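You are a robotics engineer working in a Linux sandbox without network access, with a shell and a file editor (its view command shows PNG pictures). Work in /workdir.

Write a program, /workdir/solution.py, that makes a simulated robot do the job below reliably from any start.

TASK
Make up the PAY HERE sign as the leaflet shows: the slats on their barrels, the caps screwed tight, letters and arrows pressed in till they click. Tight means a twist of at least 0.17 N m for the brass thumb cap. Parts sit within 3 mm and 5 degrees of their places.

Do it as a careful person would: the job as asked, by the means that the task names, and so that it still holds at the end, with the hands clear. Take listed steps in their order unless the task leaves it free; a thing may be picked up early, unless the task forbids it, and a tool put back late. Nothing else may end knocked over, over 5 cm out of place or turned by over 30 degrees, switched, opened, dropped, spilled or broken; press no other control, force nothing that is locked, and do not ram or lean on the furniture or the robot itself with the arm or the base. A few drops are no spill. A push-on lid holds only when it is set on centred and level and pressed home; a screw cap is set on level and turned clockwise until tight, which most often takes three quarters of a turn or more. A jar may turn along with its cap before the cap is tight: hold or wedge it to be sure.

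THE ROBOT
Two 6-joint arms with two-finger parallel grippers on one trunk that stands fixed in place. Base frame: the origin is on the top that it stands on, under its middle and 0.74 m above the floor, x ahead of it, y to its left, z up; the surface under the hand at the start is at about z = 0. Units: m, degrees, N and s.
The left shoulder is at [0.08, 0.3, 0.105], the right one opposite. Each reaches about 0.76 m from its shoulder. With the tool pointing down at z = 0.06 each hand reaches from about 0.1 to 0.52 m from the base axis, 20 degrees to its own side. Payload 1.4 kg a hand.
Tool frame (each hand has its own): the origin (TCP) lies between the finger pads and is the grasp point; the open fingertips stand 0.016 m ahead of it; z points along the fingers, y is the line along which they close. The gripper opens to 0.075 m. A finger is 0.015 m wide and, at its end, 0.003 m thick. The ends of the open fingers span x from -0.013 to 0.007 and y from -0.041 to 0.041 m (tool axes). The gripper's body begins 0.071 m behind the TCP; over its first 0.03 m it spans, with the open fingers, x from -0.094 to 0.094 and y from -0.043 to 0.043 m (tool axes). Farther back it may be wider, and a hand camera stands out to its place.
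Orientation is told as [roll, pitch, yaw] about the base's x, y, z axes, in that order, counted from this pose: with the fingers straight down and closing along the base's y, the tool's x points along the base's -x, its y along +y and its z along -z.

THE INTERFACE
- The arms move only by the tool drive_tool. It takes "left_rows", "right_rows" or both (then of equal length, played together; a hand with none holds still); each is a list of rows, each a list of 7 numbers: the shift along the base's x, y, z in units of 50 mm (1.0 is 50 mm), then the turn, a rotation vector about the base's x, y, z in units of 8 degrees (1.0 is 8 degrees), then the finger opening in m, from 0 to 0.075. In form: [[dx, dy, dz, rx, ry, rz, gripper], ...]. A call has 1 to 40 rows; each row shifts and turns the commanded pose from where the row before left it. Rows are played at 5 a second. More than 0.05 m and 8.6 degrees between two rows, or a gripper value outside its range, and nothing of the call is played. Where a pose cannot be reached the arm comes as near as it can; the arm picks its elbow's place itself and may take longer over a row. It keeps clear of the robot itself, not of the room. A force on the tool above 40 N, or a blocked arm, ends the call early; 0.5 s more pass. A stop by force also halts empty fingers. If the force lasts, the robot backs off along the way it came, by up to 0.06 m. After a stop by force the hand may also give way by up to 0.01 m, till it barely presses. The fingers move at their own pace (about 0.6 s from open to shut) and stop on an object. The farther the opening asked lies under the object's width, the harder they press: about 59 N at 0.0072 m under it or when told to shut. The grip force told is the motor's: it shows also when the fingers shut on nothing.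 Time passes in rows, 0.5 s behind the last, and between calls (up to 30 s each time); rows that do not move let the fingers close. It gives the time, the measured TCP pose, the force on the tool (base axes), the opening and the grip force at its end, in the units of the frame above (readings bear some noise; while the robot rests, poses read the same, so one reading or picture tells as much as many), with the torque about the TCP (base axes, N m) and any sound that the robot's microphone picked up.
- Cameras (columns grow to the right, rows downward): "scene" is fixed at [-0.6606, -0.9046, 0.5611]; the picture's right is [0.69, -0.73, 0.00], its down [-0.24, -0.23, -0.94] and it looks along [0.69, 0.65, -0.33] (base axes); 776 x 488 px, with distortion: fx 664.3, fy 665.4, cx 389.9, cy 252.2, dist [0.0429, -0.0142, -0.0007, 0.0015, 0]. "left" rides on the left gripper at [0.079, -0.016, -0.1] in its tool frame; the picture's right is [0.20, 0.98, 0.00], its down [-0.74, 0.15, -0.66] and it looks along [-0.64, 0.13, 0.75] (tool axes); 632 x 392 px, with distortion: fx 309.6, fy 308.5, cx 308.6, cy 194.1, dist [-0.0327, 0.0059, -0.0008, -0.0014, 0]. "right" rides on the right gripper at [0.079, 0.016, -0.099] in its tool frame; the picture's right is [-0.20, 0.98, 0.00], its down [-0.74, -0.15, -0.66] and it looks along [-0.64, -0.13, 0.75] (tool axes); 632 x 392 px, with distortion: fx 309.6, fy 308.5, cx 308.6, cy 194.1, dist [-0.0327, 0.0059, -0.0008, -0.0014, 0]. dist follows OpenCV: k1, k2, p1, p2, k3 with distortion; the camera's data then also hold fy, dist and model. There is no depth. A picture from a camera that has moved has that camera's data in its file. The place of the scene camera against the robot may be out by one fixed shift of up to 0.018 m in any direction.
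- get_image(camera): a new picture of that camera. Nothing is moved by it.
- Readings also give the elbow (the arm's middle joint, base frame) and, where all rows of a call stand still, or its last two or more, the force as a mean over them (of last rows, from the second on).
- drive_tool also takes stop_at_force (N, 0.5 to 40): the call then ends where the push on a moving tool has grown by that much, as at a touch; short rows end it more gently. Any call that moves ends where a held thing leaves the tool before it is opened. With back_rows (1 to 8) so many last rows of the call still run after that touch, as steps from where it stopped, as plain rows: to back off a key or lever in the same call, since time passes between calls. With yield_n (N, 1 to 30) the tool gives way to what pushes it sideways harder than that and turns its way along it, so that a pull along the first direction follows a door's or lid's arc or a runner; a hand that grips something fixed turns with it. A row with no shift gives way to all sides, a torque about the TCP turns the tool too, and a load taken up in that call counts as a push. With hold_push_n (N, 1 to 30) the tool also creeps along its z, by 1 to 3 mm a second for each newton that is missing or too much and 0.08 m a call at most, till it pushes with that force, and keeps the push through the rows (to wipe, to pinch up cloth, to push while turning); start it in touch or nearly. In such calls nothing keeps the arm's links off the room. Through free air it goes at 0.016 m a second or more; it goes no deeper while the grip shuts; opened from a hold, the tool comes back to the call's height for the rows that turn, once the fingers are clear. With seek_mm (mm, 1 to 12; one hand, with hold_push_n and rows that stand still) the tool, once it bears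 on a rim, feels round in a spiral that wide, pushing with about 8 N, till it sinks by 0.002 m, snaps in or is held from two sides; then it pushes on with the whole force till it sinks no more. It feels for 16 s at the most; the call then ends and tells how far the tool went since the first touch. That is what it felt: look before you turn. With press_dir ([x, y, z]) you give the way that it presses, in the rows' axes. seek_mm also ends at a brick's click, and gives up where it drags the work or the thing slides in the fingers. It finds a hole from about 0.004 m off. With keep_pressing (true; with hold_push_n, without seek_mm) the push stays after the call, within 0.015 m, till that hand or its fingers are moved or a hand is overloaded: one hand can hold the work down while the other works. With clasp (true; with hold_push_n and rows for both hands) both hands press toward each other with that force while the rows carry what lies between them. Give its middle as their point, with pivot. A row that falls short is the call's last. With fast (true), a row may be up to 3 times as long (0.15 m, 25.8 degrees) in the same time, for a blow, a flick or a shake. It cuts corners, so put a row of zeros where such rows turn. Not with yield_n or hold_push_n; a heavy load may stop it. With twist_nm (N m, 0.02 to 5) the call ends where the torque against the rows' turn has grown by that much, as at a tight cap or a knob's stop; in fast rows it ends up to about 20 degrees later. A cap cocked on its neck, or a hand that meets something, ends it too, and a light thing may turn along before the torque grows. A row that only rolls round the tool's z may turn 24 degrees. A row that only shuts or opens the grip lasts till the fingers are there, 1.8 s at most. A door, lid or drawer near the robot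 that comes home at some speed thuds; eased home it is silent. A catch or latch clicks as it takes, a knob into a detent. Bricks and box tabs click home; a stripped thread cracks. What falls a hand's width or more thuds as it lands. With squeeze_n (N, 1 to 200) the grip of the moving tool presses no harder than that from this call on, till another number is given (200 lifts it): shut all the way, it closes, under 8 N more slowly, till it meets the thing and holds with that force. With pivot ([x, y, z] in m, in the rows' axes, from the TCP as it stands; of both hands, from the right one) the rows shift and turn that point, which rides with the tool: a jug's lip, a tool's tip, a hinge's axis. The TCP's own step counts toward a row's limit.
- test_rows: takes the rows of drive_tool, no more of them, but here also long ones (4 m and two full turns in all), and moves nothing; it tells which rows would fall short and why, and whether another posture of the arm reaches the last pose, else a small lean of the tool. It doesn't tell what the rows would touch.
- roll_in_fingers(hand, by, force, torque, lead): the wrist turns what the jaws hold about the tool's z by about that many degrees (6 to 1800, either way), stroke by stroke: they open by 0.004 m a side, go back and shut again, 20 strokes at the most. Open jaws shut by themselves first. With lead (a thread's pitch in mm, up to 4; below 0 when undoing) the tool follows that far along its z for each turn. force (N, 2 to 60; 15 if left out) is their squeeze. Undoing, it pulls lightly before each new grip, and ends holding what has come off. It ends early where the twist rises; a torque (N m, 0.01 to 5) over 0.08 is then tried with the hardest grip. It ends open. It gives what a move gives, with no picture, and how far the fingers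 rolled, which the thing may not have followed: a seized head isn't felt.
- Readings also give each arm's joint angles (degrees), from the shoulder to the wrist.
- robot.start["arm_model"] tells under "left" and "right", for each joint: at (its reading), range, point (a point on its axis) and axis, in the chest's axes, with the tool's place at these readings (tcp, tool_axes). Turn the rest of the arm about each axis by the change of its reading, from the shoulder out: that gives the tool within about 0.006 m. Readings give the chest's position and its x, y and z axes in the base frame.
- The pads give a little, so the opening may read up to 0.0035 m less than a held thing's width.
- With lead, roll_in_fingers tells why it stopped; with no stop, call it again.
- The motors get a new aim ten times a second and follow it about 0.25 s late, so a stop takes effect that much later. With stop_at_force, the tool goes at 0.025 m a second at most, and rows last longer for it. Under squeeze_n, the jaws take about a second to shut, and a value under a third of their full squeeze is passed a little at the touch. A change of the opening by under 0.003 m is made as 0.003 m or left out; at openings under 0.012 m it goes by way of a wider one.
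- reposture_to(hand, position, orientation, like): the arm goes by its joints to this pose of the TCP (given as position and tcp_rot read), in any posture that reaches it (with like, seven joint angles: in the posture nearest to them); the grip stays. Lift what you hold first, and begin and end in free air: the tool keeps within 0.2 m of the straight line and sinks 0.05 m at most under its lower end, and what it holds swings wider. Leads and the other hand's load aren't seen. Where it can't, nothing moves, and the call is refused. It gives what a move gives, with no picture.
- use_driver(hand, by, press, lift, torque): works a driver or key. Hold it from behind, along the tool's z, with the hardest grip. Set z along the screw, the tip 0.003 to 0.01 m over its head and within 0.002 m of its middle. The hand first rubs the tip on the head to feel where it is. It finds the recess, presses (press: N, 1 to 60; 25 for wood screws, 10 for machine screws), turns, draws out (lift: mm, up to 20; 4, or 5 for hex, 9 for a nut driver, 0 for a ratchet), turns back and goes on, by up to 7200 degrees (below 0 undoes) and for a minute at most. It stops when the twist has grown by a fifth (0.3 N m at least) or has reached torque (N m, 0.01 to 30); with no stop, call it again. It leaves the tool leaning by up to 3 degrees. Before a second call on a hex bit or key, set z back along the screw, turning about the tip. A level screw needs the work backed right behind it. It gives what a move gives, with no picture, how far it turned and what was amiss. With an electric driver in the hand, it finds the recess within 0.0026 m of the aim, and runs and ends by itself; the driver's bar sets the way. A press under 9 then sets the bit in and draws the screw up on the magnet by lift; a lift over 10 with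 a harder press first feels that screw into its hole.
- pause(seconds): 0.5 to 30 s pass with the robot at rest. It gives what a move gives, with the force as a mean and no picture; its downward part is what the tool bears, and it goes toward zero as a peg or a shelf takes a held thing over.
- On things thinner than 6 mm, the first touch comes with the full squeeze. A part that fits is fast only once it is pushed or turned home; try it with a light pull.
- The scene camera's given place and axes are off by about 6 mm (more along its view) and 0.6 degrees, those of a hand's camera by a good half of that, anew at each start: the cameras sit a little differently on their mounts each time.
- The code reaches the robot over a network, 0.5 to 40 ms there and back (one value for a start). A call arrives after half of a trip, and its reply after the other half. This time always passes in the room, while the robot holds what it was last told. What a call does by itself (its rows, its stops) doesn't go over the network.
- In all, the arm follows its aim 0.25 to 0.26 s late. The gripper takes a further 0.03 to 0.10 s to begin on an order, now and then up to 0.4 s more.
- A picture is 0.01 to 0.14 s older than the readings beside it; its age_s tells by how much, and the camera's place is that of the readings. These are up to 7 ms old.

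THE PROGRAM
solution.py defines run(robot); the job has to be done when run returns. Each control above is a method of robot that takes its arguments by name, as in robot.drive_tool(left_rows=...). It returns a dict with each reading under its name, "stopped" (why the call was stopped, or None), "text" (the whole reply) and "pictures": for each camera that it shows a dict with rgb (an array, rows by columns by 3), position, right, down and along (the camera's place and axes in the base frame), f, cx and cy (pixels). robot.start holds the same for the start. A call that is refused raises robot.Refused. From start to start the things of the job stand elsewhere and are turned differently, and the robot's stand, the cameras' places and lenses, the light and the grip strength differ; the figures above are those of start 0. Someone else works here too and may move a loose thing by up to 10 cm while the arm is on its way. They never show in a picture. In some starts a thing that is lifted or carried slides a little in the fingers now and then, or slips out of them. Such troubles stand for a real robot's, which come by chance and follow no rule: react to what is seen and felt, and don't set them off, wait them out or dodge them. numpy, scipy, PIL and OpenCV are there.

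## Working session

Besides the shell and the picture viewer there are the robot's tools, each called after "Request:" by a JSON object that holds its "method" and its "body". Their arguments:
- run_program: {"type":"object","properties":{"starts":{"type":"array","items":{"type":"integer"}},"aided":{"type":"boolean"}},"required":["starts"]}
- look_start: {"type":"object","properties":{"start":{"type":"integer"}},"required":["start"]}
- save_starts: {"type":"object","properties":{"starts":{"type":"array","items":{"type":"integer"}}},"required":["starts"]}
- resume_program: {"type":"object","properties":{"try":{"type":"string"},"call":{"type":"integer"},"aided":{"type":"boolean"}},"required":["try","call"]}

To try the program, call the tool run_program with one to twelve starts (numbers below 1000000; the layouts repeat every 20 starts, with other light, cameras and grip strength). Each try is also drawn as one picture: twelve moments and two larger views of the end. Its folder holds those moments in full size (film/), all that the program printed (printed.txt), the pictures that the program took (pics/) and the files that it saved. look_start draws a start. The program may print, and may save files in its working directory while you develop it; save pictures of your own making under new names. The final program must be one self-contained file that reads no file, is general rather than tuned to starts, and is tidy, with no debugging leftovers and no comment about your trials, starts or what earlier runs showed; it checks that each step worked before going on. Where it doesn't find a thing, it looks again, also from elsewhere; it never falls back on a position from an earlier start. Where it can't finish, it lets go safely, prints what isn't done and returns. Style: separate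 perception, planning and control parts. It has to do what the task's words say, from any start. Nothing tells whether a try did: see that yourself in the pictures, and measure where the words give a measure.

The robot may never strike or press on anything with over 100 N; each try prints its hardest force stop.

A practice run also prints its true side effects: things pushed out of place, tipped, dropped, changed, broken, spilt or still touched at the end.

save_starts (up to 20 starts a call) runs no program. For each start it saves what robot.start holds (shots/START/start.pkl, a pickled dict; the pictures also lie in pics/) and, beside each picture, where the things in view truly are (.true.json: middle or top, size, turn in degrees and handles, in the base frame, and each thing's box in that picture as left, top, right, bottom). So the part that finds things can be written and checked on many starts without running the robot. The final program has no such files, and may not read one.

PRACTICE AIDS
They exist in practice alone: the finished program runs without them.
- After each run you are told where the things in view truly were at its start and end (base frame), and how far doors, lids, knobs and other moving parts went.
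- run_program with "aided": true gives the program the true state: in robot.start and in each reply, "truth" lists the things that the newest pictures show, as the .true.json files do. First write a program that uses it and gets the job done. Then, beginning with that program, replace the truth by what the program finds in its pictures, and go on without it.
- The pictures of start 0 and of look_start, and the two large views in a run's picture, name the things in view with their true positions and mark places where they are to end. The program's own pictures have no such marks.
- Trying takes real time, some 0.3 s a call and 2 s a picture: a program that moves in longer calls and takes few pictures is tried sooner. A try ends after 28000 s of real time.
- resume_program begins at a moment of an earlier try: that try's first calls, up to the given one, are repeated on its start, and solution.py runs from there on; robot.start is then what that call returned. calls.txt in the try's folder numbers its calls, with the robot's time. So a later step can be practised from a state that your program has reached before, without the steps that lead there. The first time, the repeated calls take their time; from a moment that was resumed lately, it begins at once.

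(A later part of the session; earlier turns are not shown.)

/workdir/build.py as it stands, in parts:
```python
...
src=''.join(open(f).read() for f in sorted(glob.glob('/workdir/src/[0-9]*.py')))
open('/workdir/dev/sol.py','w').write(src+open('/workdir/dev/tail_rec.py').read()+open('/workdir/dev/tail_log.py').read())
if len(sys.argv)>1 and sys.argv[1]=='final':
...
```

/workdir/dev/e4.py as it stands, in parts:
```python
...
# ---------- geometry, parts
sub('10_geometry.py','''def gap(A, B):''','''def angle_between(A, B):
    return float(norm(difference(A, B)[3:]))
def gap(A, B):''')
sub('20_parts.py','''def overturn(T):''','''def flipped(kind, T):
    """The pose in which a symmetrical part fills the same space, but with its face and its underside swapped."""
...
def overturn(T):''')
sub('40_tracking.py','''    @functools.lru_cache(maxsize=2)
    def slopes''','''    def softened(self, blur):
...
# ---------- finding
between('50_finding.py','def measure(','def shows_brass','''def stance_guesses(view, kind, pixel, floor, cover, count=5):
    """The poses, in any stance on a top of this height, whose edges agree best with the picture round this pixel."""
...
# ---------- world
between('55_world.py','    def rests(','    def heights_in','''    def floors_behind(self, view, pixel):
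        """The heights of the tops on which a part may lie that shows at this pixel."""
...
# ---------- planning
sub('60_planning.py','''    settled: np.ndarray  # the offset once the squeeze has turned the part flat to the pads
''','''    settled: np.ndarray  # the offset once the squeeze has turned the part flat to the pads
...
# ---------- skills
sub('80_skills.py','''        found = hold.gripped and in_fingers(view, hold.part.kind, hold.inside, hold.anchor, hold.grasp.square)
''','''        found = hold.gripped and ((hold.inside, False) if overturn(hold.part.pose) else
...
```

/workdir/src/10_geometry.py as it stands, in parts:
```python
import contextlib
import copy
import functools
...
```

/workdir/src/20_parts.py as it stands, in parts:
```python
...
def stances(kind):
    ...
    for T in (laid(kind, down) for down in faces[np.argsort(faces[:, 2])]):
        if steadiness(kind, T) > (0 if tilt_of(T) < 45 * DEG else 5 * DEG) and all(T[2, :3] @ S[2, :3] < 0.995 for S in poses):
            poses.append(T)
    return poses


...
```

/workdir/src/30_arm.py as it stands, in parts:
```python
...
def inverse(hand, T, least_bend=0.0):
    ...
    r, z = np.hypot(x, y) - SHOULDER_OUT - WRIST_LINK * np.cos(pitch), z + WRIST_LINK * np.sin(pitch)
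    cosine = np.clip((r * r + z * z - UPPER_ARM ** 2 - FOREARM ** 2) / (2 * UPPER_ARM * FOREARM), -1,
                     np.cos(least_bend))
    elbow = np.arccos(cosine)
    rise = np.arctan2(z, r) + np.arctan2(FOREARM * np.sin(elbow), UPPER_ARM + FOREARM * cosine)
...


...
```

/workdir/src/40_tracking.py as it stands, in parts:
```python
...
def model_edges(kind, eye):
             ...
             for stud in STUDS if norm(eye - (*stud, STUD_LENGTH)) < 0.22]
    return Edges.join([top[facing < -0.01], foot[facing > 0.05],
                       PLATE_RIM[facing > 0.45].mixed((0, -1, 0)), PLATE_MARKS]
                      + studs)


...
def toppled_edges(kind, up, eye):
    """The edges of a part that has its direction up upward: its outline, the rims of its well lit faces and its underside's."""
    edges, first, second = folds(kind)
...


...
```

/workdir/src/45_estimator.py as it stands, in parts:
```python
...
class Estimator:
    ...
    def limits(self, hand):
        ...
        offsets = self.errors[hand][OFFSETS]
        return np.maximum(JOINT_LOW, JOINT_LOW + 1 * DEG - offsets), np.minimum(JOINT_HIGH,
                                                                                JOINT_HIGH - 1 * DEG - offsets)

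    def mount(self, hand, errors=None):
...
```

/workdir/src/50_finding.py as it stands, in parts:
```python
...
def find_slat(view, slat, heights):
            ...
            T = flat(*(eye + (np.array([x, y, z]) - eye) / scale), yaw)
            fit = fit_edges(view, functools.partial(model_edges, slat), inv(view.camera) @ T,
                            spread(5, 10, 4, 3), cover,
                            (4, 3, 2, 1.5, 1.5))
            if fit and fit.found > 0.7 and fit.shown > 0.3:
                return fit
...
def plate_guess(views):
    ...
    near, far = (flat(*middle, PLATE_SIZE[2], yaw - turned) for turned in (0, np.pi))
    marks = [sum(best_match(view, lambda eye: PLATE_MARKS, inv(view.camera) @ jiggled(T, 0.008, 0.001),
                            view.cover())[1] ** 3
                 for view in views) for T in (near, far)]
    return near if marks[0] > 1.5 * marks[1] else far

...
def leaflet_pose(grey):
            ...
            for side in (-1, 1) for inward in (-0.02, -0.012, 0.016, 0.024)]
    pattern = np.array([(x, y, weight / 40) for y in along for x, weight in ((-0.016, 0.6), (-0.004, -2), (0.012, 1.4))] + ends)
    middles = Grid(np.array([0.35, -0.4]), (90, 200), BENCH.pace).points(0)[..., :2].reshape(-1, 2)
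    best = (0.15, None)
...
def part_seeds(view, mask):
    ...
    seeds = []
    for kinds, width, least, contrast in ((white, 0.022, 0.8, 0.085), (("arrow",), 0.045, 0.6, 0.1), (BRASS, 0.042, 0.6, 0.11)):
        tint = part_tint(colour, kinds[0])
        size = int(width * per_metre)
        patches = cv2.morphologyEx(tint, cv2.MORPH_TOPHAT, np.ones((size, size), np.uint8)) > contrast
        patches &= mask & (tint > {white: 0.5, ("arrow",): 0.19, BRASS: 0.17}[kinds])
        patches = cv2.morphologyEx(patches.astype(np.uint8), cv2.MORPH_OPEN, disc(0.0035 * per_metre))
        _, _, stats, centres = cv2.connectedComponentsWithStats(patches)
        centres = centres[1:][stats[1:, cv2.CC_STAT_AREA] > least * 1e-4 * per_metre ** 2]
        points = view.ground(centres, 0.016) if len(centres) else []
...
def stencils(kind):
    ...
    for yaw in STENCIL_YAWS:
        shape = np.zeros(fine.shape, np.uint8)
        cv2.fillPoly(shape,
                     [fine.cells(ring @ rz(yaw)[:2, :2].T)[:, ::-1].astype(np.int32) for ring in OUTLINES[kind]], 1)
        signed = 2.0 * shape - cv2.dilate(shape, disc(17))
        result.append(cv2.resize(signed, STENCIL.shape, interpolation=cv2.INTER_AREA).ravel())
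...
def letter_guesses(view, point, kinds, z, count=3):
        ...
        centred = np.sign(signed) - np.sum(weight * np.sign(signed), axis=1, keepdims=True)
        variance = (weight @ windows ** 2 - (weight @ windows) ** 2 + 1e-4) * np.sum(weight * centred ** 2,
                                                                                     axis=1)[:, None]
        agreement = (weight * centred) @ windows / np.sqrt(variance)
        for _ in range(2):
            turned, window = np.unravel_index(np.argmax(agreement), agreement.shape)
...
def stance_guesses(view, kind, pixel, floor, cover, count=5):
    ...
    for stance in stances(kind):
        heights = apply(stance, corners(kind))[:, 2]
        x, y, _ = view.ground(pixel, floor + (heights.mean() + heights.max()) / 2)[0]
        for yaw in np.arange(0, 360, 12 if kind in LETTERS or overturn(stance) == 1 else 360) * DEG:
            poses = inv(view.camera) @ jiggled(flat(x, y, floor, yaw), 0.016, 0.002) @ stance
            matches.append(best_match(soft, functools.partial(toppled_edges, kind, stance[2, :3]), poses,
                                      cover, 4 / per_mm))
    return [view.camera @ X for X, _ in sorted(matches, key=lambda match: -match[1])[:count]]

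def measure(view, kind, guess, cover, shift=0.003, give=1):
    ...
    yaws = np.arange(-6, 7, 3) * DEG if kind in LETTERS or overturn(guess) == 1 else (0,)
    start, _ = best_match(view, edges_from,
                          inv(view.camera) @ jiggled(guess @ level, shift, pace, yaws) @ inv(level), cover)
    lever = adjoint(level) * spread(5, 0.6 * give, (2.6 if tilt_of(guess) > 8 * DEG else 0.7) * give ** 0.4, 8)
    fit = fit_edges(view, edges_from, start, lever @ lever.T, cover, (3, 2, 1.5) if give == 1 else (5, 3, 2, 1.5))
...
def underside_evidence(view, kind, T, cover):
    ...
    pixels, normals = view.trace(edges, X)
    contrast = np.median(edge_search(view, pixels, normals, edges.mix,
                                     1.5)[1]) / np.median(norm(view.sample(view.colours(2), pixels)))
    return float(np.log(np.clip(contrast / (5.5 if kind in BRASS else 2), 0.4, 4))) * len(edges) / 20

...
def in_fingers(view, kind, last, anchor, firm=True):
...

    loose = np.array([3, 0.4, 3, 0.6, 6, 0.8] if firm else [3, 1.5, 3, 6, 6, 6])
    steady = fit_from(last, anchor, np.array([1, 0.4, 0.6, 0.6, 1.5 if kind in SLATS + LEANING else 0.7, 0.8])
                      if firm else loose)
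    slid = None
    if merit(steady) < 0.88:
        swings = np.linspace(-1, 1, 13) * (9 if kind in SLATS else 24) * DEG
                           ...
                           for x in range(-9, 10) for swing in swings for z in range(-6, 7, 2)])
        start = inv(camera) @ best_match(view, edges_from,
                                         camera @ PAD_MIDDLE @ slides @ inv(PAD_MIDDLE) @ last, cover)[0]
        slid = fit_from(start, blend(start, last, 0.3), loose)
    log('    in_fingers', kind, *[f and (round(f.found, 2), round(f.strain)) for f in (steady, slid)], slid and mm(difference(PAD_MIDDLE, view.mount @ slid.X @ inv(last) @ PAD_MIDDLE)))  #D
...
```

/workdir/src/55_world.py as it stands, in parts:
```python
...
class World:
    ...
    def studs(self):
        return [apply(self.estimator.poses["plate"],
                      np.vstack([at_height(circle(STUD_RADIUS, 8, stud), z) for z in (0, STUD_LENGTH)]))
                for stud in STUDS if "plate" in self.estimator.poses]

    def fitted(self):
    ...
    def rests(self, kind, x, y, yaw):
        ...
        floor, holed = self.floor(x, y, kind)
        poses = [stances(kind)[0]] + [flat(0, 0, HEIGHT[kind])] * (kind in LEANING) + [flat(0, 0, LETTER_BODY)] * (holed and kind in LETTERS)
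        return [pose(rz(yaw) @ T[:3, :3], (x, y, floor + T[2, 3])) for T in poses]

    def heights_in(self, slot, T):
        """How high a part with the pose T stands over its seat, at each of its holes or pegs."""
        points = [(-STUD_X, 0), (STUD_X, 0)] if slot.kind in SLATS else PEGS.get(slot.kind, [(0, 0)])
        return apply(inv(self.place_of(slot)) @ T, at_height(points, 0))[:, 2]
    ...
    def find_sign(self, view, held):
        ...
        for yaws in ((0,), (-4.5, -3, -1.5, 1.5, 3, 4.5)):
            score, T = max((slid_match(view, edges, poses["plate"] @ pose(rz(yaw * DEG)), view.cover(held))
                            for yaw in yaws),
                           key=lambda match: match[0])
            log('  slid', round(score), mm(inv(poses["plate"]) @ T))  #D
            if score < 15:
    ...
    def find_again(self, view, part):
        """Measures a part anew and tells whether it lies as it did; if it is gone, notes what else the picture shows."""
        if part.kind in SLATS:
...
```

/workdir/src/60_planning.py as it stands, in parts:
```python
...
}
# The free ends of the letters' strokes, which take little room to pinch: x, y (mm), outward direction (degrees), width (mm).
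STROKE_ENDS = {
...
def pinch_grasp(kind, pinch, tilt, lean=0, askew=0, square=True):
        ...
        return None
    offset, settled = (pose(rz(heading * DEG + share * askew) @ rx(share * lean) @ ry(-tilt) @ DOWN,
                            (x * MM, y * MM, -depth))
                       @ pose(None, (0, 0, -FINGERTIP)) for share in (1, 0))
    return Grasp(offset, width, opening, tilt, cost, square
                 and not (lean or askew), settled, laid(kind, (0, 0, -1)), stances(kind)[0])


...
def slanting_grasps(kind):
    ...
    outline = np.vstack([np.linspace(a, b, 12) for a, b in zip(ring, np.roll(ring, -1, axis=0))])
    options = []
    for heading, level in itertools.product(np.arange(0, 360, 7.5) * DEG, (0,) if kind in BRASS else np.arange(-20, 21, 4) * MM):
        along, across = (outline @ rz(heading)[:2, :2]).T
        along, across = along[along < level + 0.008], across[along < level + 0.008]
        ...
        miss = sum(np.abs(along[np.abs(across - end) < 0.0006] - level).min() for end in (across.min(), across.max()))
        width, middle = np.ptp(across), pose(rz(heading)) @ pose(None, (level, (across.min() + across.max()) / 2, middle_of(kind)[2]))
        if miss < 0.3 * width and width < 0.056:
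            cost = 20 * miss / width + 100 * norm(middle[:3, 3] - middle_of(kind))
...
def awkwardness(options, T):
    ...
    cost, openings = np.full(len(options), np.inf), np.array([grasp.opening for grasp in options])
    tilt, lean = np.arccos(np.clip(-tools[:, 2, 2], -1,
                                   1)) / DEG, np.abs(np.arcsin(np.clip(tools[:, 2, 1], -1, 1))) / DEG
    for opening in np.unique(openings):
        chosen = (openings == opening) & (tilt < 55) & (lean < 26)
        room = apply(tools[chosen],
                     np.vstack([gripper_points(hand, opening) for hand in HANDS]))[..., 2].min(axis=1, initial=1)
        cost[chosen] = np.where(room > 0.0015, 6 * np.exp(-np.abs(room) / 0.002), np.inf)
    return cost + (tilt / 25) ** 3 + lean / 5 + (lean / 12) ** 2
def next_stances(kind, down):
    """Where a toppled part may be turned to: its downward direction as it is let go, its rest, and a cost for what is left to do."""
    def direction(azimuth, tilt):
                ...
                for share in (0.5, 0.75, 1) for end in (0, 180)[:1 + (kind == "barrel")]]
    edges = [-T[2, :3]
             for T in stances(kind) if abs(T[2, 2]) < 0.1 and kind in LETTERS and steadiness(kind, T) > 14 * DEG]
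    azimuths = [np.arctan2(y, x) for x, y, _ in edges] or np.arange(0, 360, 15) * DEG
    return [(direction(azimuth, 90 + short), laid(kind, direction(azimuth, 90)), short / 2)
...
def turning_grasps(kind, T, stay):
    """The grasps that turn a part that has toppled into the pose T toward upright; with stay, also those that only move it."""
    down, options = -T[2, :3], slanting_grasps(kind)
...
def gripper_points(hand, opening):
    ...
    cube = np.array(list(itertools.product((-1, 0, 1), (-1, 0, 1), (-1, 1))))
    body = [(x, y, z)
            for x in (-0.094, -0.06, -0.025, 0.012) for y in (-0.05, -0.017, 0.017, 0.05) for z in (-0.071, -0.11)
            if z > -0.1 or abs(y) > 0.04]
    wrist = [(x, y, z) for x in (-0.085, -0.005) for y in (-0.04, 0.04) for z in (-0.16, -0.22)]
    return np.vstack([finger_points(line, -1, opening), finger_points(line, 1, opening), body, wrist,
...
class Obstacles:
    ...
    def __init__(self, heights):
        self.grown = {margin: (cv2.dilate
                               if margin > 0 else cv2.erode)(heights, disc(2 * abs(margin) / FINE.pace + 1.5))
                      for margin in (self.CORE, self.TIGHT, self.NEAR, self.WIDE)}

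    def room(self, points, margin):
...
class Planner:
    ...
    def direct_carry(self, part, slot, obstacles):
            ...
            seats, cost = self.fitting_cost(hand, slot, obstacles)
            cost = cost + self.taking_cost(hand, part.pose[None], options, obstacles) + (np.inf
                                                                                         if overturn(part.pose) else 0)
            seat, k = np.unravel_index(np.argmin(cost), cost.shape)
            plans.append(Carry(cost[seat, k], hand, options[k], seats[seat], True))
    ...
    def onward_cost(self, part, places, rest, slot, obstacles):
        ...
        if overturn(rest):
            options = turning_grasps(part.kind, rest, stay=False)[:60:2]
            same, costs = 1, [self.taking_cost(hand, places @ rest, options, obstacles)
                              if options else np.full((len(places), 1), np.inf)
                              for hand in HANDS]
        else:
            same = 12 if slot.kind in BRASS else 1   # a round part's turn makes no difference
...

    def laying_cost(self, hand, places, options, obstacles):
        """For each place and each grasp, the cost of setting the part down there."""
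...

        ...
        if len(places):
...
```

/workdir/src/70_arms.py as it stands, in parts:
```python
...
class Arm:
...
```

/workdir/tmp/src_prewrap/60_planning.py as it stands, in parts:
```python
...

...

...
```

```bash
cd /workdir; cat src/85_fitting.py src/90_job.py; cat dev/tail_rec.py dev/tail_log.py
```

```text
# =====================================================================
# Control: fitting the parts
# =====================================================================

AIMS = np.vstack([(0, 0), (0, 0), circle(0.0015, 4), (0, 0), circle(0.0028, 6)])   # round the seat, try by try
TIGHT_TWIST = 0.17


class Fitter(Handler):
    def seat_in_view(self):
        """Looks at the part and the sign, from higher up if the sign is not where it was, and tells the part's seat."""
        hold, world = self.hold, self.world
        self.feel()
        if "plate" in world.astray:
            log('  ASTRAY')  #D
            self.rise(0.09)
            self.feel()
        if "plate" in world.astray:
            self.attempt = None
            raise Setback("the plate is not where it was")
        seat = world.place_of(hold.slot)
        if self.planner.slack(hold.arm.hand, hold.tool_for(raised(seat, np.array([0, LEAD_IN[hold.part.kind]])))).min() < -1 * DEG:
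            raise Setback(f"the {hold.part.kind} cannot be fitted with this grip")
        return seat

    def approach(self):
        hold = self.hold
        self.travel(self.above(hold.tool_for(raised(self.world.place_of(hold.slot), LEAD_IN[hold.part.kind] + 0.006)), 0.02))

    def hover(self, aim, height):
        """Brings the part over its seat, by what the camera shows."""
        arm, hold = self.arm, self.hold
        for _ in range(5):
            seat = self.seat_in_view() @ flat(*aim, 0)
            miss = difference(raised(seat, height), hold.pose)
            log('  hover', mm(miss))  #D
            if norm(miss[:2]) < 0.001 and abs(miss[2]) < 0.002 and norm(miss[3:]) < 1 * DEG:
                break
            if norm(miss[:2]) > 0.02:
                self.approach()
                continue
            arm.go(hold.tool_for(raised(seat, height + max(0.0, 0.4 * miss[2]))),
                   hold.tool_for(raised(seat, height)), pace=0.008)
            arm.settle(hold.tool_for(raised(seat, height)), 0.0007, 2)
            if norm(miss[:2]) < 0.002 and abs(miss[2]) < 0.004 and norm(miss[3:]) < 1.5 * DEG:
                break
        return seat

    def height(self):
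        """How high the part in the fingers stands over its seat."""
        hold = self.hold
        if hold.part.kind in SLATS:   # a slat that rests on one stud swings in the fingers
            self.feel()
        log('  height', mm(difference(self.world.place_of(hold.slot), hold.pose)), self.world.heights_in(hold.slot, hold.pose) * 1000, 'F', self.arm.force)  #D
        return self.world.heights_in(hold.slot, hold.pose).max()

    def rub(self, middle, radius):
        """Rubs the part to and fro across a small star, turning it a little."""
        sway = (0.8 if self.hold.part.kind in SLATS else 2.5) * DEG
        star = [middle @ flat(radius * np.cos(a), radius * np.sin(a), 0, sway * np.sin(0.8 * a))
                for a in np.arange(7) * 6 * np.pi / 7]
        self.arm.go(*map(self.hold.tool_for, star + [middle]), pace=0.004, pushing=True)

    def sink(self, seat, command, wanted, radii):
        """Pushes the part toward a height over its seat, and rubs it about till it is as low as wanted; tells how low it got."""
        hold = self.hold
        self.arm.go(hold.tool_for(raised(seat, command)), pace=0.0035, hold=2, pushing=True)
        middle = moved(raised(seat, command), np.clip((seat - hold.pose)[:3, 3], -0.003, 0.003) * (1, 1, 0))
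        for radius in radii:
            if (height := self.height()) < wanted:
                return height
            self.rub(middle, radius)
        return self.height()

    def engage(self):
        """Gets the part onto its studs, or its pegs into their holes."""
        kind = self.hold.part.kind
        lead = LEAD_IN[kind]
        clear, push, sunk = (0.005, 0.008, 0.0032) if kind in SLATS else (0.003, 0.0075, 0.002) if kind == "cap" else (0.003, 0.006, 0.0032)
        self.approach()
        for aim in AIMS:
            height = self.sink(self.hover(aim, lead + clear), lead - push, lead - sunk, (0.0025, 0.004, 0.0055))
            if height < lead - sunk and not (kind == "cap"
                                             and height < 0.0018):   # a cap that sinks so far is beside its stud
                return
            self.arm.draw_up(lead + 0.006 - height)
        raise Setback(f"the {kind} does not go into its place")

    def lower(self):
        """Slides a part down its studs or into its holes, and lets go of it."""
        arm, hold = self.arm, self.hold
        for radius in (0.002, 0.0035, 0.005, 0):
            seat = self.world.place_of(hold.slot)
            arm.go(hold.tool_for(raised(seat, -0.0035)), pace=0.004, hold=2, pushing=True)
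            if (height := self.height()) < 0.003 or not radius:
                break
            light = raised(seat, height - 0.005)
            arm.go(hold.tool_for(light), pace=0.004, pushing=True)
            self.rub(light, radius)
        if hold.part.kind in LETTERS and height > 0.0045:
            raise Setback(f"the {hold.part.kind} does not go into its holes")
        self.release(self.world.place_of(hold.slot))

    def poke(self, slot, spot, force):
        """Presses on a spot of a letter with the shut fingertips."""
        world = self.world
        hand, offset = self.planner.poke(slot, spot, self.arm.hand, self.arm.pose)
        arm, planned = self.use(hand), world.place_of(slot) @ offset
        self.travel(self.above(planned, 0.024, 0.001), opening=0)
        self.look()
        tool = world.place_of(slot) @ offset
        if "plate" in world.astray or gap(planned, tool) > 0.015:
            raise Setback("the plate is not where it was")
        arm.go(raised(tool, 0.006), pace=0.008)
        arm.settle(raised(tool, 0.006))
        arm.go(tool, pace=0.003, pushing=True)
        log('  touch', (arm.pose - tool)[:3, 3] * 1000, 'F', arm.force)  #D
        if (arm.pose - tool)[2, 3] > 0.0055:
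            raise Setback(f"the {slot.kind} is not in its holes")
        arm.press(force)
        if (arm.pose - tool)[2, 3] < -0.008 and not arm.clicked:
            raise Setback(f"the {slot.kind} is not in its place")
        log('  pressed', hand, force, 'tilt', tilt_of(tool @ pose(DOWN)) / DEG, (arm.pose - tool)[:3, 3] * 1000, 'F', arm.force, arm.clicked)  #D
        self.rise(0.03)

    def press_home(self, part, slot):
        """Presses a letter till it clicks: in its middle, and if need be over each peg."""
        pegs = PEGS[slot.kind]
        middle = pegs.mean(axis=0)
        presses = [(0.6 * middle, 20), (0.6 * middle, 30)] + [(0.75 * peg + 0.25 * middle, 25) for peg in pegs]
        while not any(arm.clicked for arm in self.arms.values()):
            if not presses:
                raise Setback(f"the {part.kind} did not click in")
            self.poke(slot, *presses.pop(0))
        self.world.fill(slot, part)

    def turn_cap(self, start, end, height, **options):
        """Turns the hand about the cap's stud, from one angle to another."""
        hold = self.hold
        seat = raised(self.world.place_of(hold.slot), height)
        angles = np.linspace(start, end, int(abs(end - start) / (6.5 * DEG)) + 2)[1:]
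        return self.arm.go(*(hold.tool_for(seat @ pose(rz(angle))) for angle in angles), **options)

    def cap_angle(self, least, most):
        middle = (least + most) / 2
        return middle + wrap(yaw_of(inv(self.world.place_of(self.hold.slot)) @ self.hold.pose) - middle)

    def tighten(self, angle, least, idle):
        """Turns on in small steps till the twist is well over what is asked; idle is what a loose cap reads."""
        twists = []
        while len(twists) < 8 and angle > least - 4 * DEG:
            self.turn_cap(angle, angle - 4 * DEG, -0.004, hold=2, pushing=True)
            angle -= 4 * DEG
            twists.append(self.arm.moment[2] - idle)
            log('    twist', angle / DEG, self.cap_angle(angle, angle) / DEG, self.arm.moment * 100, 'F', self.arm.force)  #D
            if len(twists) > 1 and min(twists[-2:]) > TIGHT_TWIST + 0.1:
                return True
        return len(twists) == 8 and np.median(twists[-4:]) > TIGHT_TWIST + 0.04

    def regrip(self, start, end, height):
        """Lets go of the cap, turns the hand back and takes the cap again."""
        arm, hold = self.arm, self.hold
        arm.grip(hold.grasp.opening)
        hold.inside = hold.anchor = inv(hold.grasp.offset)
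        self.turn_cap(start, end, height + 0.001)
        self.look()
        arm.settle(hold.tool_for(raised(self.world.place_of(hold.slot), height) @ pose(rz(end))), 0.001)
        arm.grip(0)
        if not hold.gripped:
            raise Setback("the cap is not in the fingers")

    def screw(self):
        """Screws a cap down stroke by stroke, and tightens it. Its height is kept by counting the turns."""
        arm, hold, world = self.arm, self.hold, self.world
        least, most = self.planner.stroke(arm.hand, world.place_of(hold.slot), hold.grasp)
        height, idle = world.heights_in(hold.slot, hold.part.pose)[0] if hold.threaded else THREAD_LENGTH, [0.0]
        log('  stroke', least / DEG, most / DEG)  #D
        for _ in range(int(2200 * DEG / (most - least)) + 3):
            start = self.cap_angle(least, most)
            stopped = self.turn_cap(start, least, height - 0.0025, hold=2, pushing=True, twist_nm=0.2)
            angle = self.cap_angle(least, most)
            height = max(0.0, height - THREAD_PITCH * (start - angle) / (2 * np.pi))
            log('  turned', (start - angle) / DEG, 'height', height * 1000, mm(difference(world.place_of(hold.slot), hold.pose))[:5], 'M', arm.moment * 100, 'F', arm.force)  #D
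            if not hold.threaded and world.heights_in(hold.slot, hold.pose)[0] > THREAD_LENGTH + 0.0015:
                self.turn_cap(angle, most, LEAD_IN["cap"], pushing=True)
                raise Setback("the cap did not take the thread")
            hold.threaded, hold.part.pose = True, raised(world.place_of(hold.slot), height)
            if not stopped:
                idle.append(arm.moment[2])
            elif height < THREAD_LENGTH / 2 and self.tighten(angle, least, max(0.0, np.median(idle))):
                self.release(world.place_of(hold.slot))
                return world.fill(hold.slot, hold.part)
            self.regrip(self.cap_angle(least, most), most, height)
        raise Setback("the cap does not get tight")

    def mount(self, seat):
        """Fits the part in the fingers, so that it ends in the pose seat."""
        world, part, slot = self.world, self.hold.part, self.hold.slot
        begun = world.slot_under(part) is slot
        if begun and part.kind in BRASS + ("H",):
            seat = seat @ pose(rz(yaw_of(inv(seat) @ self.hold.pose)))
        slot.offset = slot.offset @ pose(rz(yaw_of(inv(world.place_of(slot)) @ seat)))
        self.hold.threaded = begun and part.kind == "cap"
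        self.attempt = self.hold.tool_for(seat)
        for arm in self.arms.values():
            arm.clicked = False
        if not begun or part.kind in LETTERS:
            self.lift()
            self.engage()
        world.estimator.loosen(world.sign(), spread(0.7, 0, 0, 0.2))
        if part.kind == "cap":
            return self.screw()
        self.lower()
        if part.kind in LETTERS:
            return self.press_home(part, slot)
        self.relocate(part)


# =====================================================================
# The job
# =====================================================================

TRIPS_PER_STEP = 32


class SignMaker(Fitter):
    def note_seated(self, slots):
        """Barrels and slats need nothing more than to lie in their places."""
        world = self.world
        for slot, part in itertools.product(slots, world.stock()):
            if (slot.kind == part.kind and slot.kind in SLATS + ("barrel",) and not slot.done
                    and world.sits_in(slot, part.pose) and world.heights_in(slot, part.pose).max() < 0.003):
                world.fill(slot, part)

    def carry_out(self, part, slot, carry):
        self.use(carry.hand)
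        self.pinch(part, slot, carry.grasp)
        if carry.final:
            self.mount(carry.goal)
            del self.planner.detours[part.kind]
        else:
            self.planner.detours[part.kind] += 1
            with contextlib.suppress(Setback):
                self.lift()
            self.set_down()
        self.attempt = None

    def complete(self, slots):
        """Fills the slots of one step, and tells whether that worked."""
        troubled, looked_again = False, False
        for _ in range(TRIPS_PER_STEP):
            try:
                if troubled:
                    self.recover()
                    troubled = False
                self.search()
                if "plate" not in self.world.astray:
                    self.note_seated(slots)
                open_slots = [slot for slot in slots if not slot.done]
                if not open_slots:
                    return True
                plan = "plate" not in self.world.astray and self.planner.next_carry(open_slots)
                if plan:
                    log('PLAN', plan[0].kind, mm(plan[0].pose)[:3], 'slot', self.world.slots.index(plan[1]), plan[2].hand, 'cost', plan[2].cost, 'final' if plan[2].final else 'STAGED', 'tilt', plan[2].grasp.tilt / DEG, 'w', plan[2].grasp.width * 1000, '' if plan[2].grasp.square else 'ROUGH', *(['TURN', tilt_of(plan[0].pose) / DEG, tilt_of(plan[2].grasp.laid) / DEG] if overturn(plan[0].pose) else []))  #D
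                    self.carry_out(*plan)
                elif looked_again:
                    break
                else:
                    self.world.doubt[:], looked_again = 1, True
            except Setback as setback:
                log('SETBACK', setback)  #D
                troubled = True
        return False

    def make_sign(self):
        self.survey()
        log('FOUND', [(p.kind, round(p.quality, 2)) for p in self.world.loose])  #D
        for slots in self.world.steps:
            checkpoint(self, str(self.world.steps.index(slots)))  #D
            if not self.complete(slots):
                break

    def withdraw(self):
        """Leaves both hands empty and clear of the work."""
        for action in [self.recover] * 2 * bool(self.hold) + [self.park]:
            with contextlib.suppress(Setback):
                action()


def run(robot):
    robot = begin(robot)  #D
    maker = SignMaker(robot)
    maker.make_sign()
    maker.withdraw()
    undone = [slot.kind for slot in maker.world.slots if not slot.done]
    print("Not fitted: " + ", ".join(undone) if undone else "The sign is made up.")
    log('END', undone)  #D

import pickle as _pickle
class _Recorder:
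    def __init__(self, robot):
        self._robot, self.start, self.Refused = robot, robot.start, robot.Refused
        self._file = open('rec.pkl', 'wb'); self._count = 0; self._t = 0
        self._save('start', {}, robot.start)
    def _save(self, name, kwargs, reply):
        slim = dict(reply)
        slim['pictures'] = {c: {**{k: v for k, v in p.items() if k != 'rgb'},
                                'png': cv2.imencode('.png', np.ascontiguousarray(p['rgb']), [cv2.IMWRITE_PNG_COMPRESSION, 1])[1]}
                            for c, p in (reply.get('pictures') or {}).items()}
        _pickle.dump((name, kwargs, slim), self._file); self._file.flush()
    def __getattr__(self, name):
        def call(**kwargs):
            reply = getattr(self._robot, name)(**kwargs)
            self._count += 1; self._t = reply.get('t', getattr(self, '_t', 0))
            self._save(name, kwargs, reply)
            return reply
        return call

np.set_printoptions(precision=1, suppress=True, linewidth=200)
_LOG = {'file': None, 'robot': None}
def said(r):
    keep=[l for l in r['text'].splitlines() if not l.startswith(('t:','left_','right_','chest','stops so','left joints','right joints','truth'))]
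    return ' | '.join(keep)+(' STOP '+str(r['stopped']) if r['stopped'] else '')
def log(*a):
    r = _LOG['robot']
    print(f'c{getattr(r, "_count", 0)} t{getattr(r, "_t", 0):.0f}', *[f'{x:.2f}' if isinstance(x, float) else x for x in a], file=_LOG['file'], flush=True)
def mm(T):
    if T is None: return None
    v = difference(np.eye(4), T) if np.ndim(T) == 2 else np.asarray(T)
    return np.r_[v[:3] * 1000, v[3:] / DEG]
def log_fit(view, kind, X):
    if _LOG.get('fits'):
        import pickle
        pickle.dump((getattr(_LOG['robot'], '_count', 0), kind, X), _LOG['fits']); _LOG['fits'].flush()
def begin(robot):
    robot = _Recorder(robot); _LOG.update(file=open('log.txt', 'w'), robot=robot, fits=open('fits.pkl', 'wb')); cv2.setNumThreads(1)
    return robot
def checkpoint(worker, name):
    log('STEP', name)
```

```bash
cd /workdir/dev; cat > /tmp/e1.py <<'EOF'
import sys; sys.path.insert(0,'/workdir/dev')
from ed import sub, between
f='10_geometry.py'
sub(f,'import contextlib\n','''"""Makes up the PAY HERE sign: barrels, slats, caps, and then the letters and arrows.

Perception fits models of the parts to the hand cameras' pictures and learns the arms' errors from them.
Planning chooses hands, grasps, resting places and ways through the air.
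Control takes, carries and fits each part, checks the result, and looks at the bench again after a setback.
"""

import contextlib
''')
f='20_parts.py'
sub(f,'''        if steadiness(kind, T) > (0 if tilt_of(T) < 45 * DEG else 5 * DEG) and all(T[2, :3] @ S[2, :3] < 0.995 for S in poses):
''','''        steady = steadiness(kind, T) > (0 if tilt_of(T) < 45 * DEG else 5 * DEG)
        if steady and all(T[2, :3] @ S[2, :3] < 0.995 for S in poses):
''')
f='30_arm.py'
sub(f,'''    cosine = np.clip((r * r + z * z - UPPER_ARM ** 2 - FOREARM ** 2) / (2 * UPPER_ARM * FOREARM), -1,
                     np.cos(least_bend))
''','''    cosine = (r * r + z * z - UPPER_ARM ** 2 - FOREARM ** 2) / (2 * UPPER_ARM * FOREARM)
    cosine = np.clip(cosine, -1, np.cos(least_bend))
''')
f='40_tracking.py'
sub(f,'''"""The edges of a part that has its direction up upward: its outline, the rims of its well lit faces and its underside's."""''',
 '''"""The edges of a part with its direction up upward: its outline, its well lit faces' rims and its underside's."""''')
sub(f,'''    return Edges.join([top[facing < -0.01], foot[facing > 0.05],
                       PLATE_RIM[facing > 0.45].mixed((0, -1, 0)), PLATE_MARKS]
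                      + studs)
''','''    crease = PLATE_RIM[facing > 0.45].mixed((0, -1, 0))
    return Edges.join([top[facing < -0.01], foot[facing > 0.05], crease, PLATE_MARKS] + studs)
''')
f='45_estimator.py'
sub(f,'''        return np.maximum(JOINT_LOW, JOINT_LOW + 1 * DEG - offsets), np.minimum(JOINT_HIGH,
                                                                                JOINT_HIGH - 1 * DEG - offsets)
''','''        return (np.maximum(JOINT_LOW, JOINT_LOW + 1 * DEG - offsets),
                np.minimum(JOINT_HIGH, JOINT_HIGH - 1 * DEG - offsets))
''')
f='50_finding.py'
sub(f,'''            fit = fit_edges(view, functools.partial(model_edges, slat), inv(view.camera) @ T,
                            spread(5, 10, 4, 3), cover,
                            (4, 3, 2, 1.5, 1.5))
''','''            fit = fit_edges(view, functools.partial(model_edges, slat), inv(view.camera) @ T,
                            spread(5, 10, 4, 3), cover, (4, 3, 2, 1.5, 1.5))
''')
sub(f,'''    marks = [sum(best_match(view, lambda eye: PLATE_MARKS, inv(view.camera) @ jiggled(T, 0.008, 0.001),
                            view.cover())[1] ** 3
                 for view in views) for T in (near, far)]
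''','''    marks = [sum(best_match(view, lambda eye: PLATE_MARKS, inv(view.camera) @ poses, view.cover())[1] ** 3
                 for view in views) for poses in (jiggled(near, 0.008, 0.001), jiggled(far, 0.008, 0.001))]
''')
sub(f,'''    pattern = np.array([(x, y, weight / 40) for y in along for x, weight in ((-0.016, 0.6), (-0.004, -2), (0.012, 1.4))] + ends)
''','''    line = [(x, y, weight / 40) for y in along for x, weight in ((-0.016, 0.6), (-0.004, -2), (0.012, 1.4))]
    pattern = np.array(line + ends)
''')
sub(f,'''    for kinds, width, least, contrast in ((white, 0.022, 0.8, 0.085), (("arrow",), 0.045, 0.6, 0.1), (BRASS, 0.042, 0.6, 0.11)):
''','''    for kinds, width, least_area, least_tint, contrast in (
            (white, 0.022, 0.8, 0.5, 0.085), (("arrow",), 0.045, 0.6, 0.19, 0.1), (BRASS, 0.042, 0.6, 0.17, 0.11)):
''')
sub(f,'''(tint > {white: 0.5, ("arrow",): 0.19, BRASS: 0.17}[kinds])''','(tint > least_tint)')
sub(f,'> least * 1e-4','> least_area * 1e-4')
sub(f,'''        shape = np.zeros(fine.shape, np.uint8)
        cv2.fillPoly(shape,
                     [fine.cells(ring @ rz(yaw)[:2, :2].T)[:, ::-1].astype(np.int32) for ring in OUTLINES[kind]], 1)
''','''        rings = [fine.cells(ring @ rz(yaw)[:2, :2].T)[:, ::-1].astype(np.int32) for ring in OUTLINES[kind]]
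        shape = cv2.fillPoly(np.zeros(fine.shape, np.uint8), rings, 1)
''')
sub(f,'''        variance = (weight @ windows ** 2 - (weight @ windows) ** 2 + 1e-4) * np.sum(weight * centred ** 2,
                                                                                     axis=1)[:, None]
        agreement = (weight * centred) @ windows / np.sqrt(variance)
''','''        variance = weight @ windows ** 2 - (weight @ windows) ** 2 + 1e-4
        agreement = (weight * centred) @ windows / np.sqrt(variance * np.sum(weight * centred ** 2, axis=1)[:, None])
''')
sub(f,'''        heights = apply(stance, corners(kind))[:, 2]
''','''        edges_from = functools.partial(toppled_edges, kind, stance[2, :3])
        heights = apply(stance, corners(kind))[:, 2]
''')
sub(f,'''            matches.append(best_match(soft, functools.partial(toppled_edges, kind, stance[2, :3]), poses,
                                      cover, 4 / per_mm))
''','''            matches.append(best_match(soft, edges_from, poses, cover, 4 / per_mm))
''')
sub(f,'''    start, _ = best_match(view, edges_from,
                          inv(view.camera) @ jiggled(guess @ level, shift, pace, yaws) @ inv(level), cover)
''','''    candidates = inv(view.camera) @ jiggled(guess @ level, shift, pace, yaws) @ inv(level)
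    start, _ = best_match(view, edges_from, candidates, cover)
''')
sub(f,'''    contrast = np.median(edge_search(view, pixels, normals, edges.mix,
                                     1.5)[1]) / np.median(norm(view.sample(view.colours(2), pixels)))
''','''    _, strength = edge_search(view, pixels, normals, edges.mix, 1.5)
    contrast = np.median(strength) / np.median(norm(view.sample(view.colours(2), pixels)))
''')
sub(f,'''    loose = np.array([3, 0.4, 3, 0.6, 6, 0.8] if firm else [3, 1.5, 3, 6, 6, 6])
    steady = fit_from(last, anchor, np.array([1, 0.4, 0.6, 0.6, 1.5 if kind in SLATS + LEANING else 0.7, 0.8])
                      if firm else loose)
    slid = None
''','''    loose = np.array([3, 0.4, 3, 0.6, 6, 0.8] if firm else [3, 1.5, 3, 6, 6, 6])
    tight = np.array([1, 0.4, 0.6, 0.6, 1.5 if kind in SLATS + LEANING else 0.7, 0.8]) if firm else loose
    steady, slid = fit_from(last, anchor, tight), None
''')
sub(f,'''        start = inv(camera) @ best_match(view, edges_from,
                                         camera @ PAD_MIDDLE @ slides @ inv(PAD_MIDDLE) @ last, cover)[0]
''','''        candidates = camera @ PAD_MIDDLE @ slides @ inv(PAD_MIDDLE) @ last
        start = inv(camera) @ best_match(view, edges_from, candidates, cover)[0]
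''')
f='55_world.py'
sub(f,'''        return [apply(self.estimator.poses["plate"],
                      np.vstack([at_height(circle(STUD_RADIUS, 8, stud), z) for z in (0, STUD_LENGTH)]))
                for stud in STUDS if "plate" in self.estimator.poses]
''','''        rods = [np.vstack([at_height(circle(STUD_RADIUS, 8, stud), z) for z in (0, STUD_LENGTH)]) for stud in STUDS]
        return [apply(self.estimator.poses["plate"], rod) for rod in rods if "plate" in self.estimator.poses]
''')
sub(f,'''        poses = [stances(kind)[0]] + [flat(0, 0, HEIGHT[kind])] * (kind in LEANING) + [flat(0, 0, LETTER_BODY)] * (holed and kind in LETTERS)
''','''        poses = [stances(kind)[0]]
        if kind in LEANING:
            poses.append(flat(0, 0, HEIGHT[kind]))
        if holed and kind in LETTERS:
            poses.append(flat(0, 0, LETTER_BODY))
''')
sub(f,'''            score, T = max((slid_match(view, edges, poses["plate"] @ pose(rz(yaw * DEG)), view.cover(held))
                            for yaw in yaws),
                           key=lambda match: match[0])
''','''            matches = [slid_match(view, edges, poses["plate"] @ pose(rz(yaw * DEG)), view.cover(held)) for yaw in yaws]
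            score, T = max(matches, key=lambda match: match[0])
''')
sub(f,'"""Measures a part anew and tells whether it lies as it did; if it is gone, notes what else the picture shows."""',
 '"""Measures a part anew and tells whether it lies as it did; if it is gone, notes what else is in view."""')
f='60_planning.py'
sub(f,'''# The free ends of the letters' strokes, which take little room to pinch: x, y (mm), outward direction (degrees), width (mm).''',
'''# The strokes' free ends, which take little room to pinch: x, y (mm), outward direction (degrees), width (mm).''')
sub(f,'''    offset, settled = (pose(rz(heading * DEG + share * askew) @ rx(share * lean) @ ry(-tilt) @ DOWN,
                            (x * MM, y * MM, -depth))
                       @ pose(None, (0, 0, -FINGERTIP)) for share in (1, 0))
    return Grasp(offset, width, opening, tilt, cost, square
                 and not (lean or askew), settled, laid(kind, (0, 0, -1)), stances(kind)[0])
''','''    turns = [rz(heading * DEG + share * askew) @ rx(share * lean) @ ry(-tilt) @ DOWN for share in (1, 0)]
    offset, settled = (pose(R, (x * MM, y * MM, -depth)) @ pose(None, (0, 0, -FINGERTIP)) for R in turns)
    square = square and not (lean or askew)
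    return Grasp(offset, width, opening, tilt, cost, square, settled, laid(kind, (0, 0, -1)), stances(kind)[0])
''')
sub(f,'''    options = []
    for heading, level in itertools.product(np.arange(0, 360, 7.5) * DEG, (0,) if kind in BRASS else np.arange(-20, 21, 4) * MM):
''','''    options, levels = [], (0,) if kind in BRASS else np.arange(-20, 21, 4) * MM
    for heading, level in itertools.product(np.arange(0, 360, 7.5) * DEG, levels):
''')
sub(f,'''        width, middle = np.ptp(across), pose(rz(heading)) @ pose(None, (level, (across.min() + across.max()) / 2, middle_of(kind)[2]))
''','''        width = np.ptp(across)
        middle = pose(rz(heading)) @ pose(None, (level, across.min() + width / 2, middle_of(kind)[2]))
''')
sub(f,'''    tilt, lean = np.arccos(np.clip(-tools[:, 2, 2], -1,
                                   1)) / DEG, np.abs(np.arcsin(np.clip(tools[:, 2, 1], -1, 1))) / DEG
''','''    tilt = np.arccos(np.clip(-tools[:, 2, 2], -1, 1)) / DEG
    lean = np.abs(np.arcsin(np.clip(tools[:, 2, 1], -1, 1))) / DEG
''')
sub(f,'''        room = apply(tools[chosen],
                     np.vstack([gripper_points(hand, opening) for hand in HANDS]))[..., 2].min(axis=1, initial=1)
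''','''        points = apply(tools[chosen], np.vstack([gripper_points(hand, opening) for hand in HANDS]))
        room = points[..., 2].min(axis=1, initial=1)
''')
sub(f,'''"""Where a toppled part may be turned to: its downward direction as it is let go, its rest, and a cost for what is left to do."""''',
'''"""Where a toppled part may be turned to: its downward direction as it is let go, its rest, and a cost."""''')
sub(f,'''    edges = [-T[2, :3]
             for T in stances(kind) if abs(T[2, 2]) < 0.1 and kind in LETTERS and steadiness(kind, T) > 14 * DEG]
''','''    edges = [-T[2, :3] for T in stances(kind)
             if abs(T[2, 2]) < 0.1 and kind in LETTERS and steadiness(kind, T) > 14 * DEG]
''')
sub(f,'''"""The grasps that turn a part that has toppled into the pose T toward upright; with stay, also those that only move it."""''',
'''"""The grasps that turn a part, toppled into the pose T, toward upright; with stay, also those that only move it."""''')
sub(f,'''    body = [(x, y, z)
            for x in (-0.094, -0.06, -0.025, 0.012) for y in (-0.05, -0.017, 0.017, 0.05) for z in (-0.071, -0.11)
            if z > -0.1 or abs(y) > 0.04]
''','''    body = [(x, y, z) for x in (-0.094, -0.06, -0.025, 0.012) for y in (-0.05, -0.017, 0.017, 0.05)
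            for z in (-0.071, -0.11) if z > -0.1 or abs(y) > 0.04]
''')
sub(f,'''        self.grown = {margin: (cv2.dilate
                               if margin > 0 else cv2.erode)(heights, disc(2 * abs(margin) / FINE.pace + 1.5))
                      for margin in (self.CORE, self.TIGHT, self.NEAR, self.WIDE)}
''','''        self.grown = {}
        for margin in (self.CORE, self.TIGHT, self.NEAR, self.WIDE):
            grow = cv2.dilate if margin > 0 else cv2.erode
            self.grown[margin] = grow(heights, disc(2 * abs(margin) / FINE.pace + 1.5))
''')
sub(f,'''            cost = cost + self.taking_cost(hand, part.pose[None], options, obstacles) + (np.inf
                                                                                         if overturn(part.pose) else 0)
''','''            cost += np.inf if overturn(part.pose) else self.taking_cost(hand, part.pose[None], options, obstacles)
''')
sub(f,'''            options = turning_grasps(part.kind, rest, stay=False)[:60:2]
            same, costs = 1, [self.taking_cost(hand, places @ rest, options, obstacles)
                              if options else np.full((len(places), 1), np.inf)
                              for hand in HANDS]
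''','''            same, options = 1, turning_grasps(part.kind, rest, stay=False)[:60:2]
            costs = [self.taking_cost(hand, places @ rest, options, obstacles) for hand in HANDS if options]
            costs = costs or np.full((1, len(places), 1), np.inf)
''')
sub(f,'''        return self.visit_cost(hand, places,
                               [replace(grasp, offset=grasp.laid @ grasp.settled) for grasp in options], obstacles)
''','''        laying = replace(grasp, offset=grasp.laid @ grasp.settled)
        return self.visit_cost(hand, places, [laying], obstacles)[:, 0]
''')
sub(f,'''    def laying_cost(self, hand, places, options, obstacles):
        """For each place and each grasp, the cost of setting the part down there."""''','''    def laying_cost(self, hand, places, grasp, obstacles):
        """For each place, the cost of setting the part down there."""''')
sub(f,'''                cost = taking[k] + self.laying_cost(hand, places, [grasp], obstacles)[:,
                                                                                      0] + onward[grasp.rest.tobytes()]
''','''                cost = taking[k] + self.laying_cost(hand, places, grasp, obstacles) + onward[grasp.rest.tobytes()]
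''')
sub(f,'''            cost = self.laying_cost(hand, places, [grasp], obstacles)[:, 0] + self.onward_cost(part, places, grasp.rest,
                                                                                               slot, obstacles)
''','''            cost = (self.laying_cost(hand, places, grasp, obstacles)
                    + self.onward_cost(part, places, grasp.rest, slot, obstacles))
''')
sub(f,'''        seat, obstacles, options = raised(self.world.place_of(slot),
                                          0.004), Obstacles(self.world.heights()), pokes(spot)
''','''        seat = raised(self.world.place_of(slot), 0.004)
        obstacles, options = Obstacles(self.world.heights()), pokes(spot)
''')
sub(f,'''                         + (turns / (20 * DEG) if hand == hand_in_use else 8)
                         for hand in HANDS])
''','''                         + (turns / (20 * DEG) if hand == hand_in_use else 8) for hand in HANDS])
''')
sub(f,'''            free = self.allows(hand, tools, 0.03, obstacles, obstacles.WIDE,
                               0.05) & (tools[:, 1, 3] * SIDE[hand] > -0.1)
            for q, tool in zip(LOOKOUTS[free], tools[free]):
                gain = self.world.doubt @ clearness(view, tool @ view.mount, cover) * (1
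                                                                                       if hand == hand_in_use else 0.7)
''','''            free = self.allows(hand, tools, 0.03, obstacles, obstacles.WIDE, 0.05)
            free &= tools[:, 1, 3] * SIDE[hand] > -0.1
            ease = 1 if hand == hand_in_use else 0.7
            for q, tool in zip(LOOKOUTS[free], tools[free]):
                gain = ease * self.world.doubt @ clearness(view, tool @ view.mount, cover)
''')
f='80_skills.py'
sub(f,'''        clear = max(0.019, part.body[:, 2].max() - apply(self.attempt, (0, 0, FINGERTIP))[2]
                    + 0.006 * (part.kind not in SLATS))
''','''        depth = part.body[:, 2].max() - apply(self.attempt, (0, 0, FINGERTIP))[2]
        clear = max(0.019, depth + 0.006 * (part.kind not in SLATS))
''')
f='85_fitting.py'
sub(f,'''        if self.planner.slack(hold.arm.hand, hold.tool_for(raised(seat, np.array([0, LEAD_IN[hold.part.kind]])))).min() < -1 * DEG:
''','''        tools = hold.tool_for(raised(seat, np.array([0, LEAD_IN[hold.part.kind]])))
        if self.planner.slack(hold.arm.hand, tools).min() < -1 * DEG:
''')
sub(f,'''        self.travel(self.above(hold.tool_for(raised(self.world.place_of(hold.slot), LEAD_IN[hold.part.kind] + 0.006)), 0.02))
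''','''        entry = raised(self.world.place_of(hold.slot), LEAD_IN[hold.part.kind] + 0.006)
        self.travel(self.above(hold.tool_for(entry), 0.02))
''')
sub(f,'''            arm.go(hold.tool_for(raised(seat, height + max(0.0, 0.4 * miss[2]))),
                   hold.tool_for(raised(seat, height)), pace=0.008)
            arm.settle(hold.tool_for(raised(seat, height)), 0.0007, 2)
''','''            tool = hold.tool_for(raised(seat, height))
            arm.go(raised(tool, max(0.0, 0.4 * miss[2])), tool, pace=0.008)
            arm.settle(tool, 0.0007, 2)
''')
sub(f,'''"""Pushes the part toward a height over its seat, and rubs it about till it is as low as wanted; tells how low it got."""''',
'''"""Pushes the part toward a height over its seat and rubs it about till it is as low as wanted; tells how low."""''')
sub(f,'''        clear, push, sunk = (0.005, 0.008, 0.0032) if kind in SLATS else (0.003, 0.0075, 0.002) if kind == "cap" else (0.003, 0.006, 0.0032)
''','''        clear, push, sunk = ENTRY.get(kind, USUAL_ENTRY)
''')
sub(f,'''            if height < lead - sunk and not (kind == "cap"
                                             and height < 0.0018):   # a cap that sinks so far is beside its stud
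''','''            beside_stud = kind == "cap" and height < 0.0018
            if height < lead - sunk and not beside_stud:
''')
sub(f,'''TIGHT_TWIST = 0.17
''','''# From the first touch: how far over it a part hovers, how far past it it is pushed, and how far it has to sink.
USUAL_ENTRY = (0.003, 0.006, 0.0032)
ENTRY = {"cap": (0.003, 0.0075, 0.002), **dict.fromkeys(SLATS, (0.005, 0.008, 0.0032))}
TIGHT_TWIST = 0.17   # N m
''')
EOF
python3 /tmp/e1.py && cd .. && python3 build.py final && awk 'length>120 {print FILENAME": "FNR": "length}' solution.py; grep -n "laying_cost" src/*.py dev/t*.py | head; grep -n "Refused" -r src dev/mock.py | head
```

```text
solution.py: 2615: 121
src/60_planning.py:325:    def laying_cost(self, hand, places, grasp, obstacles):
src/60_planning.py:342:                cost = taking[k] + self.laying_cost(hand, places, grasp, obstacles) + onward[grasp.rest.tobytes()]
src/60_planning.py:352:            cost = (self.laying_cost(hand, places, grasp, obstacles)
```

```bash
cd /workdir/dev; cat > /tmp/e2.py <<'EOF'
import sys; sys.path.insert(0,'/workdir/dev')
from ed import sub, between
f='85_fitting.py'
sub(f,'''"""Pushes the part toward a height over its seat and rubs it about till it is as low as wanted; tells how low."""''',
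'''"""Pushes the part toward a height over its seat, rubs it about till it is low enough, and tells its height."""''')
f='70_arms.py'
sub(f,'''            reply = self.note(self.robot.drive_tool(**{f"{self.hand}_rows": rows[first:first + 40]}, **options))
''','''            try:
                reply = self.note(self.robot.drive_tool(**{f"{self.hand}_rows": rows[first:first + 40]}, **options))
            except self.robot.Refused as refusal:
                raise Setback(f"a move was refused: {refusal}") from refusal
''')
f='90_job.py'
sub(f,'''TRIPS_PER_STEP = 32
''','''TRIPS_PER_STEP = 32
FAULTS = (Setback, np.linalg.LinAlgError, cv2.error)   # the last two: a picture that no model can be fitted to
''')
sub(f,'''            except Setback as setback:
                log('SETBACK', setback)  #D
''','''            except FAULTS as setback:
                log('SETBACK', setback)  #D
                print(f"Setback: {setback}")
''')
sub(f,'''            with contextlib.suppress(Setback):
                action()
''','''            with contextlib.suppress(*FAULTS):
                action()
''')
sub(f,'''    maker.make_sign()
''','''    try:
        maker.make_sign()
    except FAULTS as setback:
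        print(f"The bench could not be surveyed: {setback}")
''')
EOF
python3 /tmp/e2.py && cd .. && python3 build.py final && awk 'length>120 {print FILENAME": "FNR": "length}' solution.py; cat > dev/unused.py <<'EOF'
import ast,collections,re,sys
src=open('/workdir/solution.py').read(); tree=ast.parse(src)
names=collections.Counter()
for n in ast.walk(tree):
    if isinstance(n,ast.Name) and isinstance(n.ctx,ast.Load): names[n.id]+=1
    if isinstance(n,ast.Attribute) and isinstance(n.ctx,ast.Load): names[n.attr]+=1
for n in ast.walk(tree):
    if isinstance(n,(ast.FunctionDef,ast.ClassDef)) and not names[n.name] and not n.name.startswith('__'): print('unused def',n.name)
    if isinstance(n,ast.Attribute) and isinstance(n.ctx,ast.Store) and not names[n.attr]: print('unused attr',n.attr)
    if isinstance(n,ast.AnnAssign) and not names[n.target.id]: print('unused field',n.target.id)
    if isinstance(n,(ast.Import,ast.ImportFrom)):
        for a in n.names:
            if not names[a.asname or a.name]: print('unused import',a.name)
for n in tree.body:
    if isinstance(n,ast.Assign):
        for t in ast.walk(n):
            if isinstance(t,ast.Name) and isinstance(t.ctx,ast.Store) and not names[t.id]: print('unused global',t.id)
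for fn in ast.walk(tree):
    if isinstance(fn,ast.FunctionDef):
        st={x.id for x in ast.walk(fn) if isinstance(x,ast.Name) and isinstance(x.ctx,ast.Store)}|{a.arg for a in fn.args.args}
        ld={x.id for x in ast.walk(fn) if isinstance(x,ast.Name) and isinstance(x.ctx,ast.Load)}
        for v in st-ld-{'_','self'}: print('unused local',fn.name,v)
import builtins
defined={x.id for x in ast.walk(tree) if isinstance(x,ast.Name) and isinstance(x.ctx,ast.Store)}|{x.name for x in ast.walk(tree) if isinstance(x,(ast.FunctionDef,ast.ClassDef,ast.ExceptHandler))}|{x.arg for x in ast.walk(tree) if isinstance(x,ast.arg)}|{a.asname or a.name for x in ast.walk(tree) if isinstance(x,(ast.Import,ast.ImportFrom)) for a in x.names}|set(dir(builtins))
print('undefined',{x.id for x in ast.walk(tree) if isinstance(x,ast.Name)}-defined)
EOF
python3 dev/unused.py; wc solution.py; grep -nE "log\(|mm\(|#D|truth|open\(|pickle" solution.py; cd dev; time python3 mock.py "[3]" 2>&1 | tail -5
```

```text
unused def run
undefined set()
  2844  17806 144206 solution.py
1298:    return float(np.log(np.clip(contrast / (5.5 if kind in BRASS else 2), 0.4, 4))) * len(edges) / 20
3 cpu 44s sim 1345s calls 489 undone [] plans 25 search 0 []
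real	0m45.206s
user	0m42.324s
sys	0m2.993s
```

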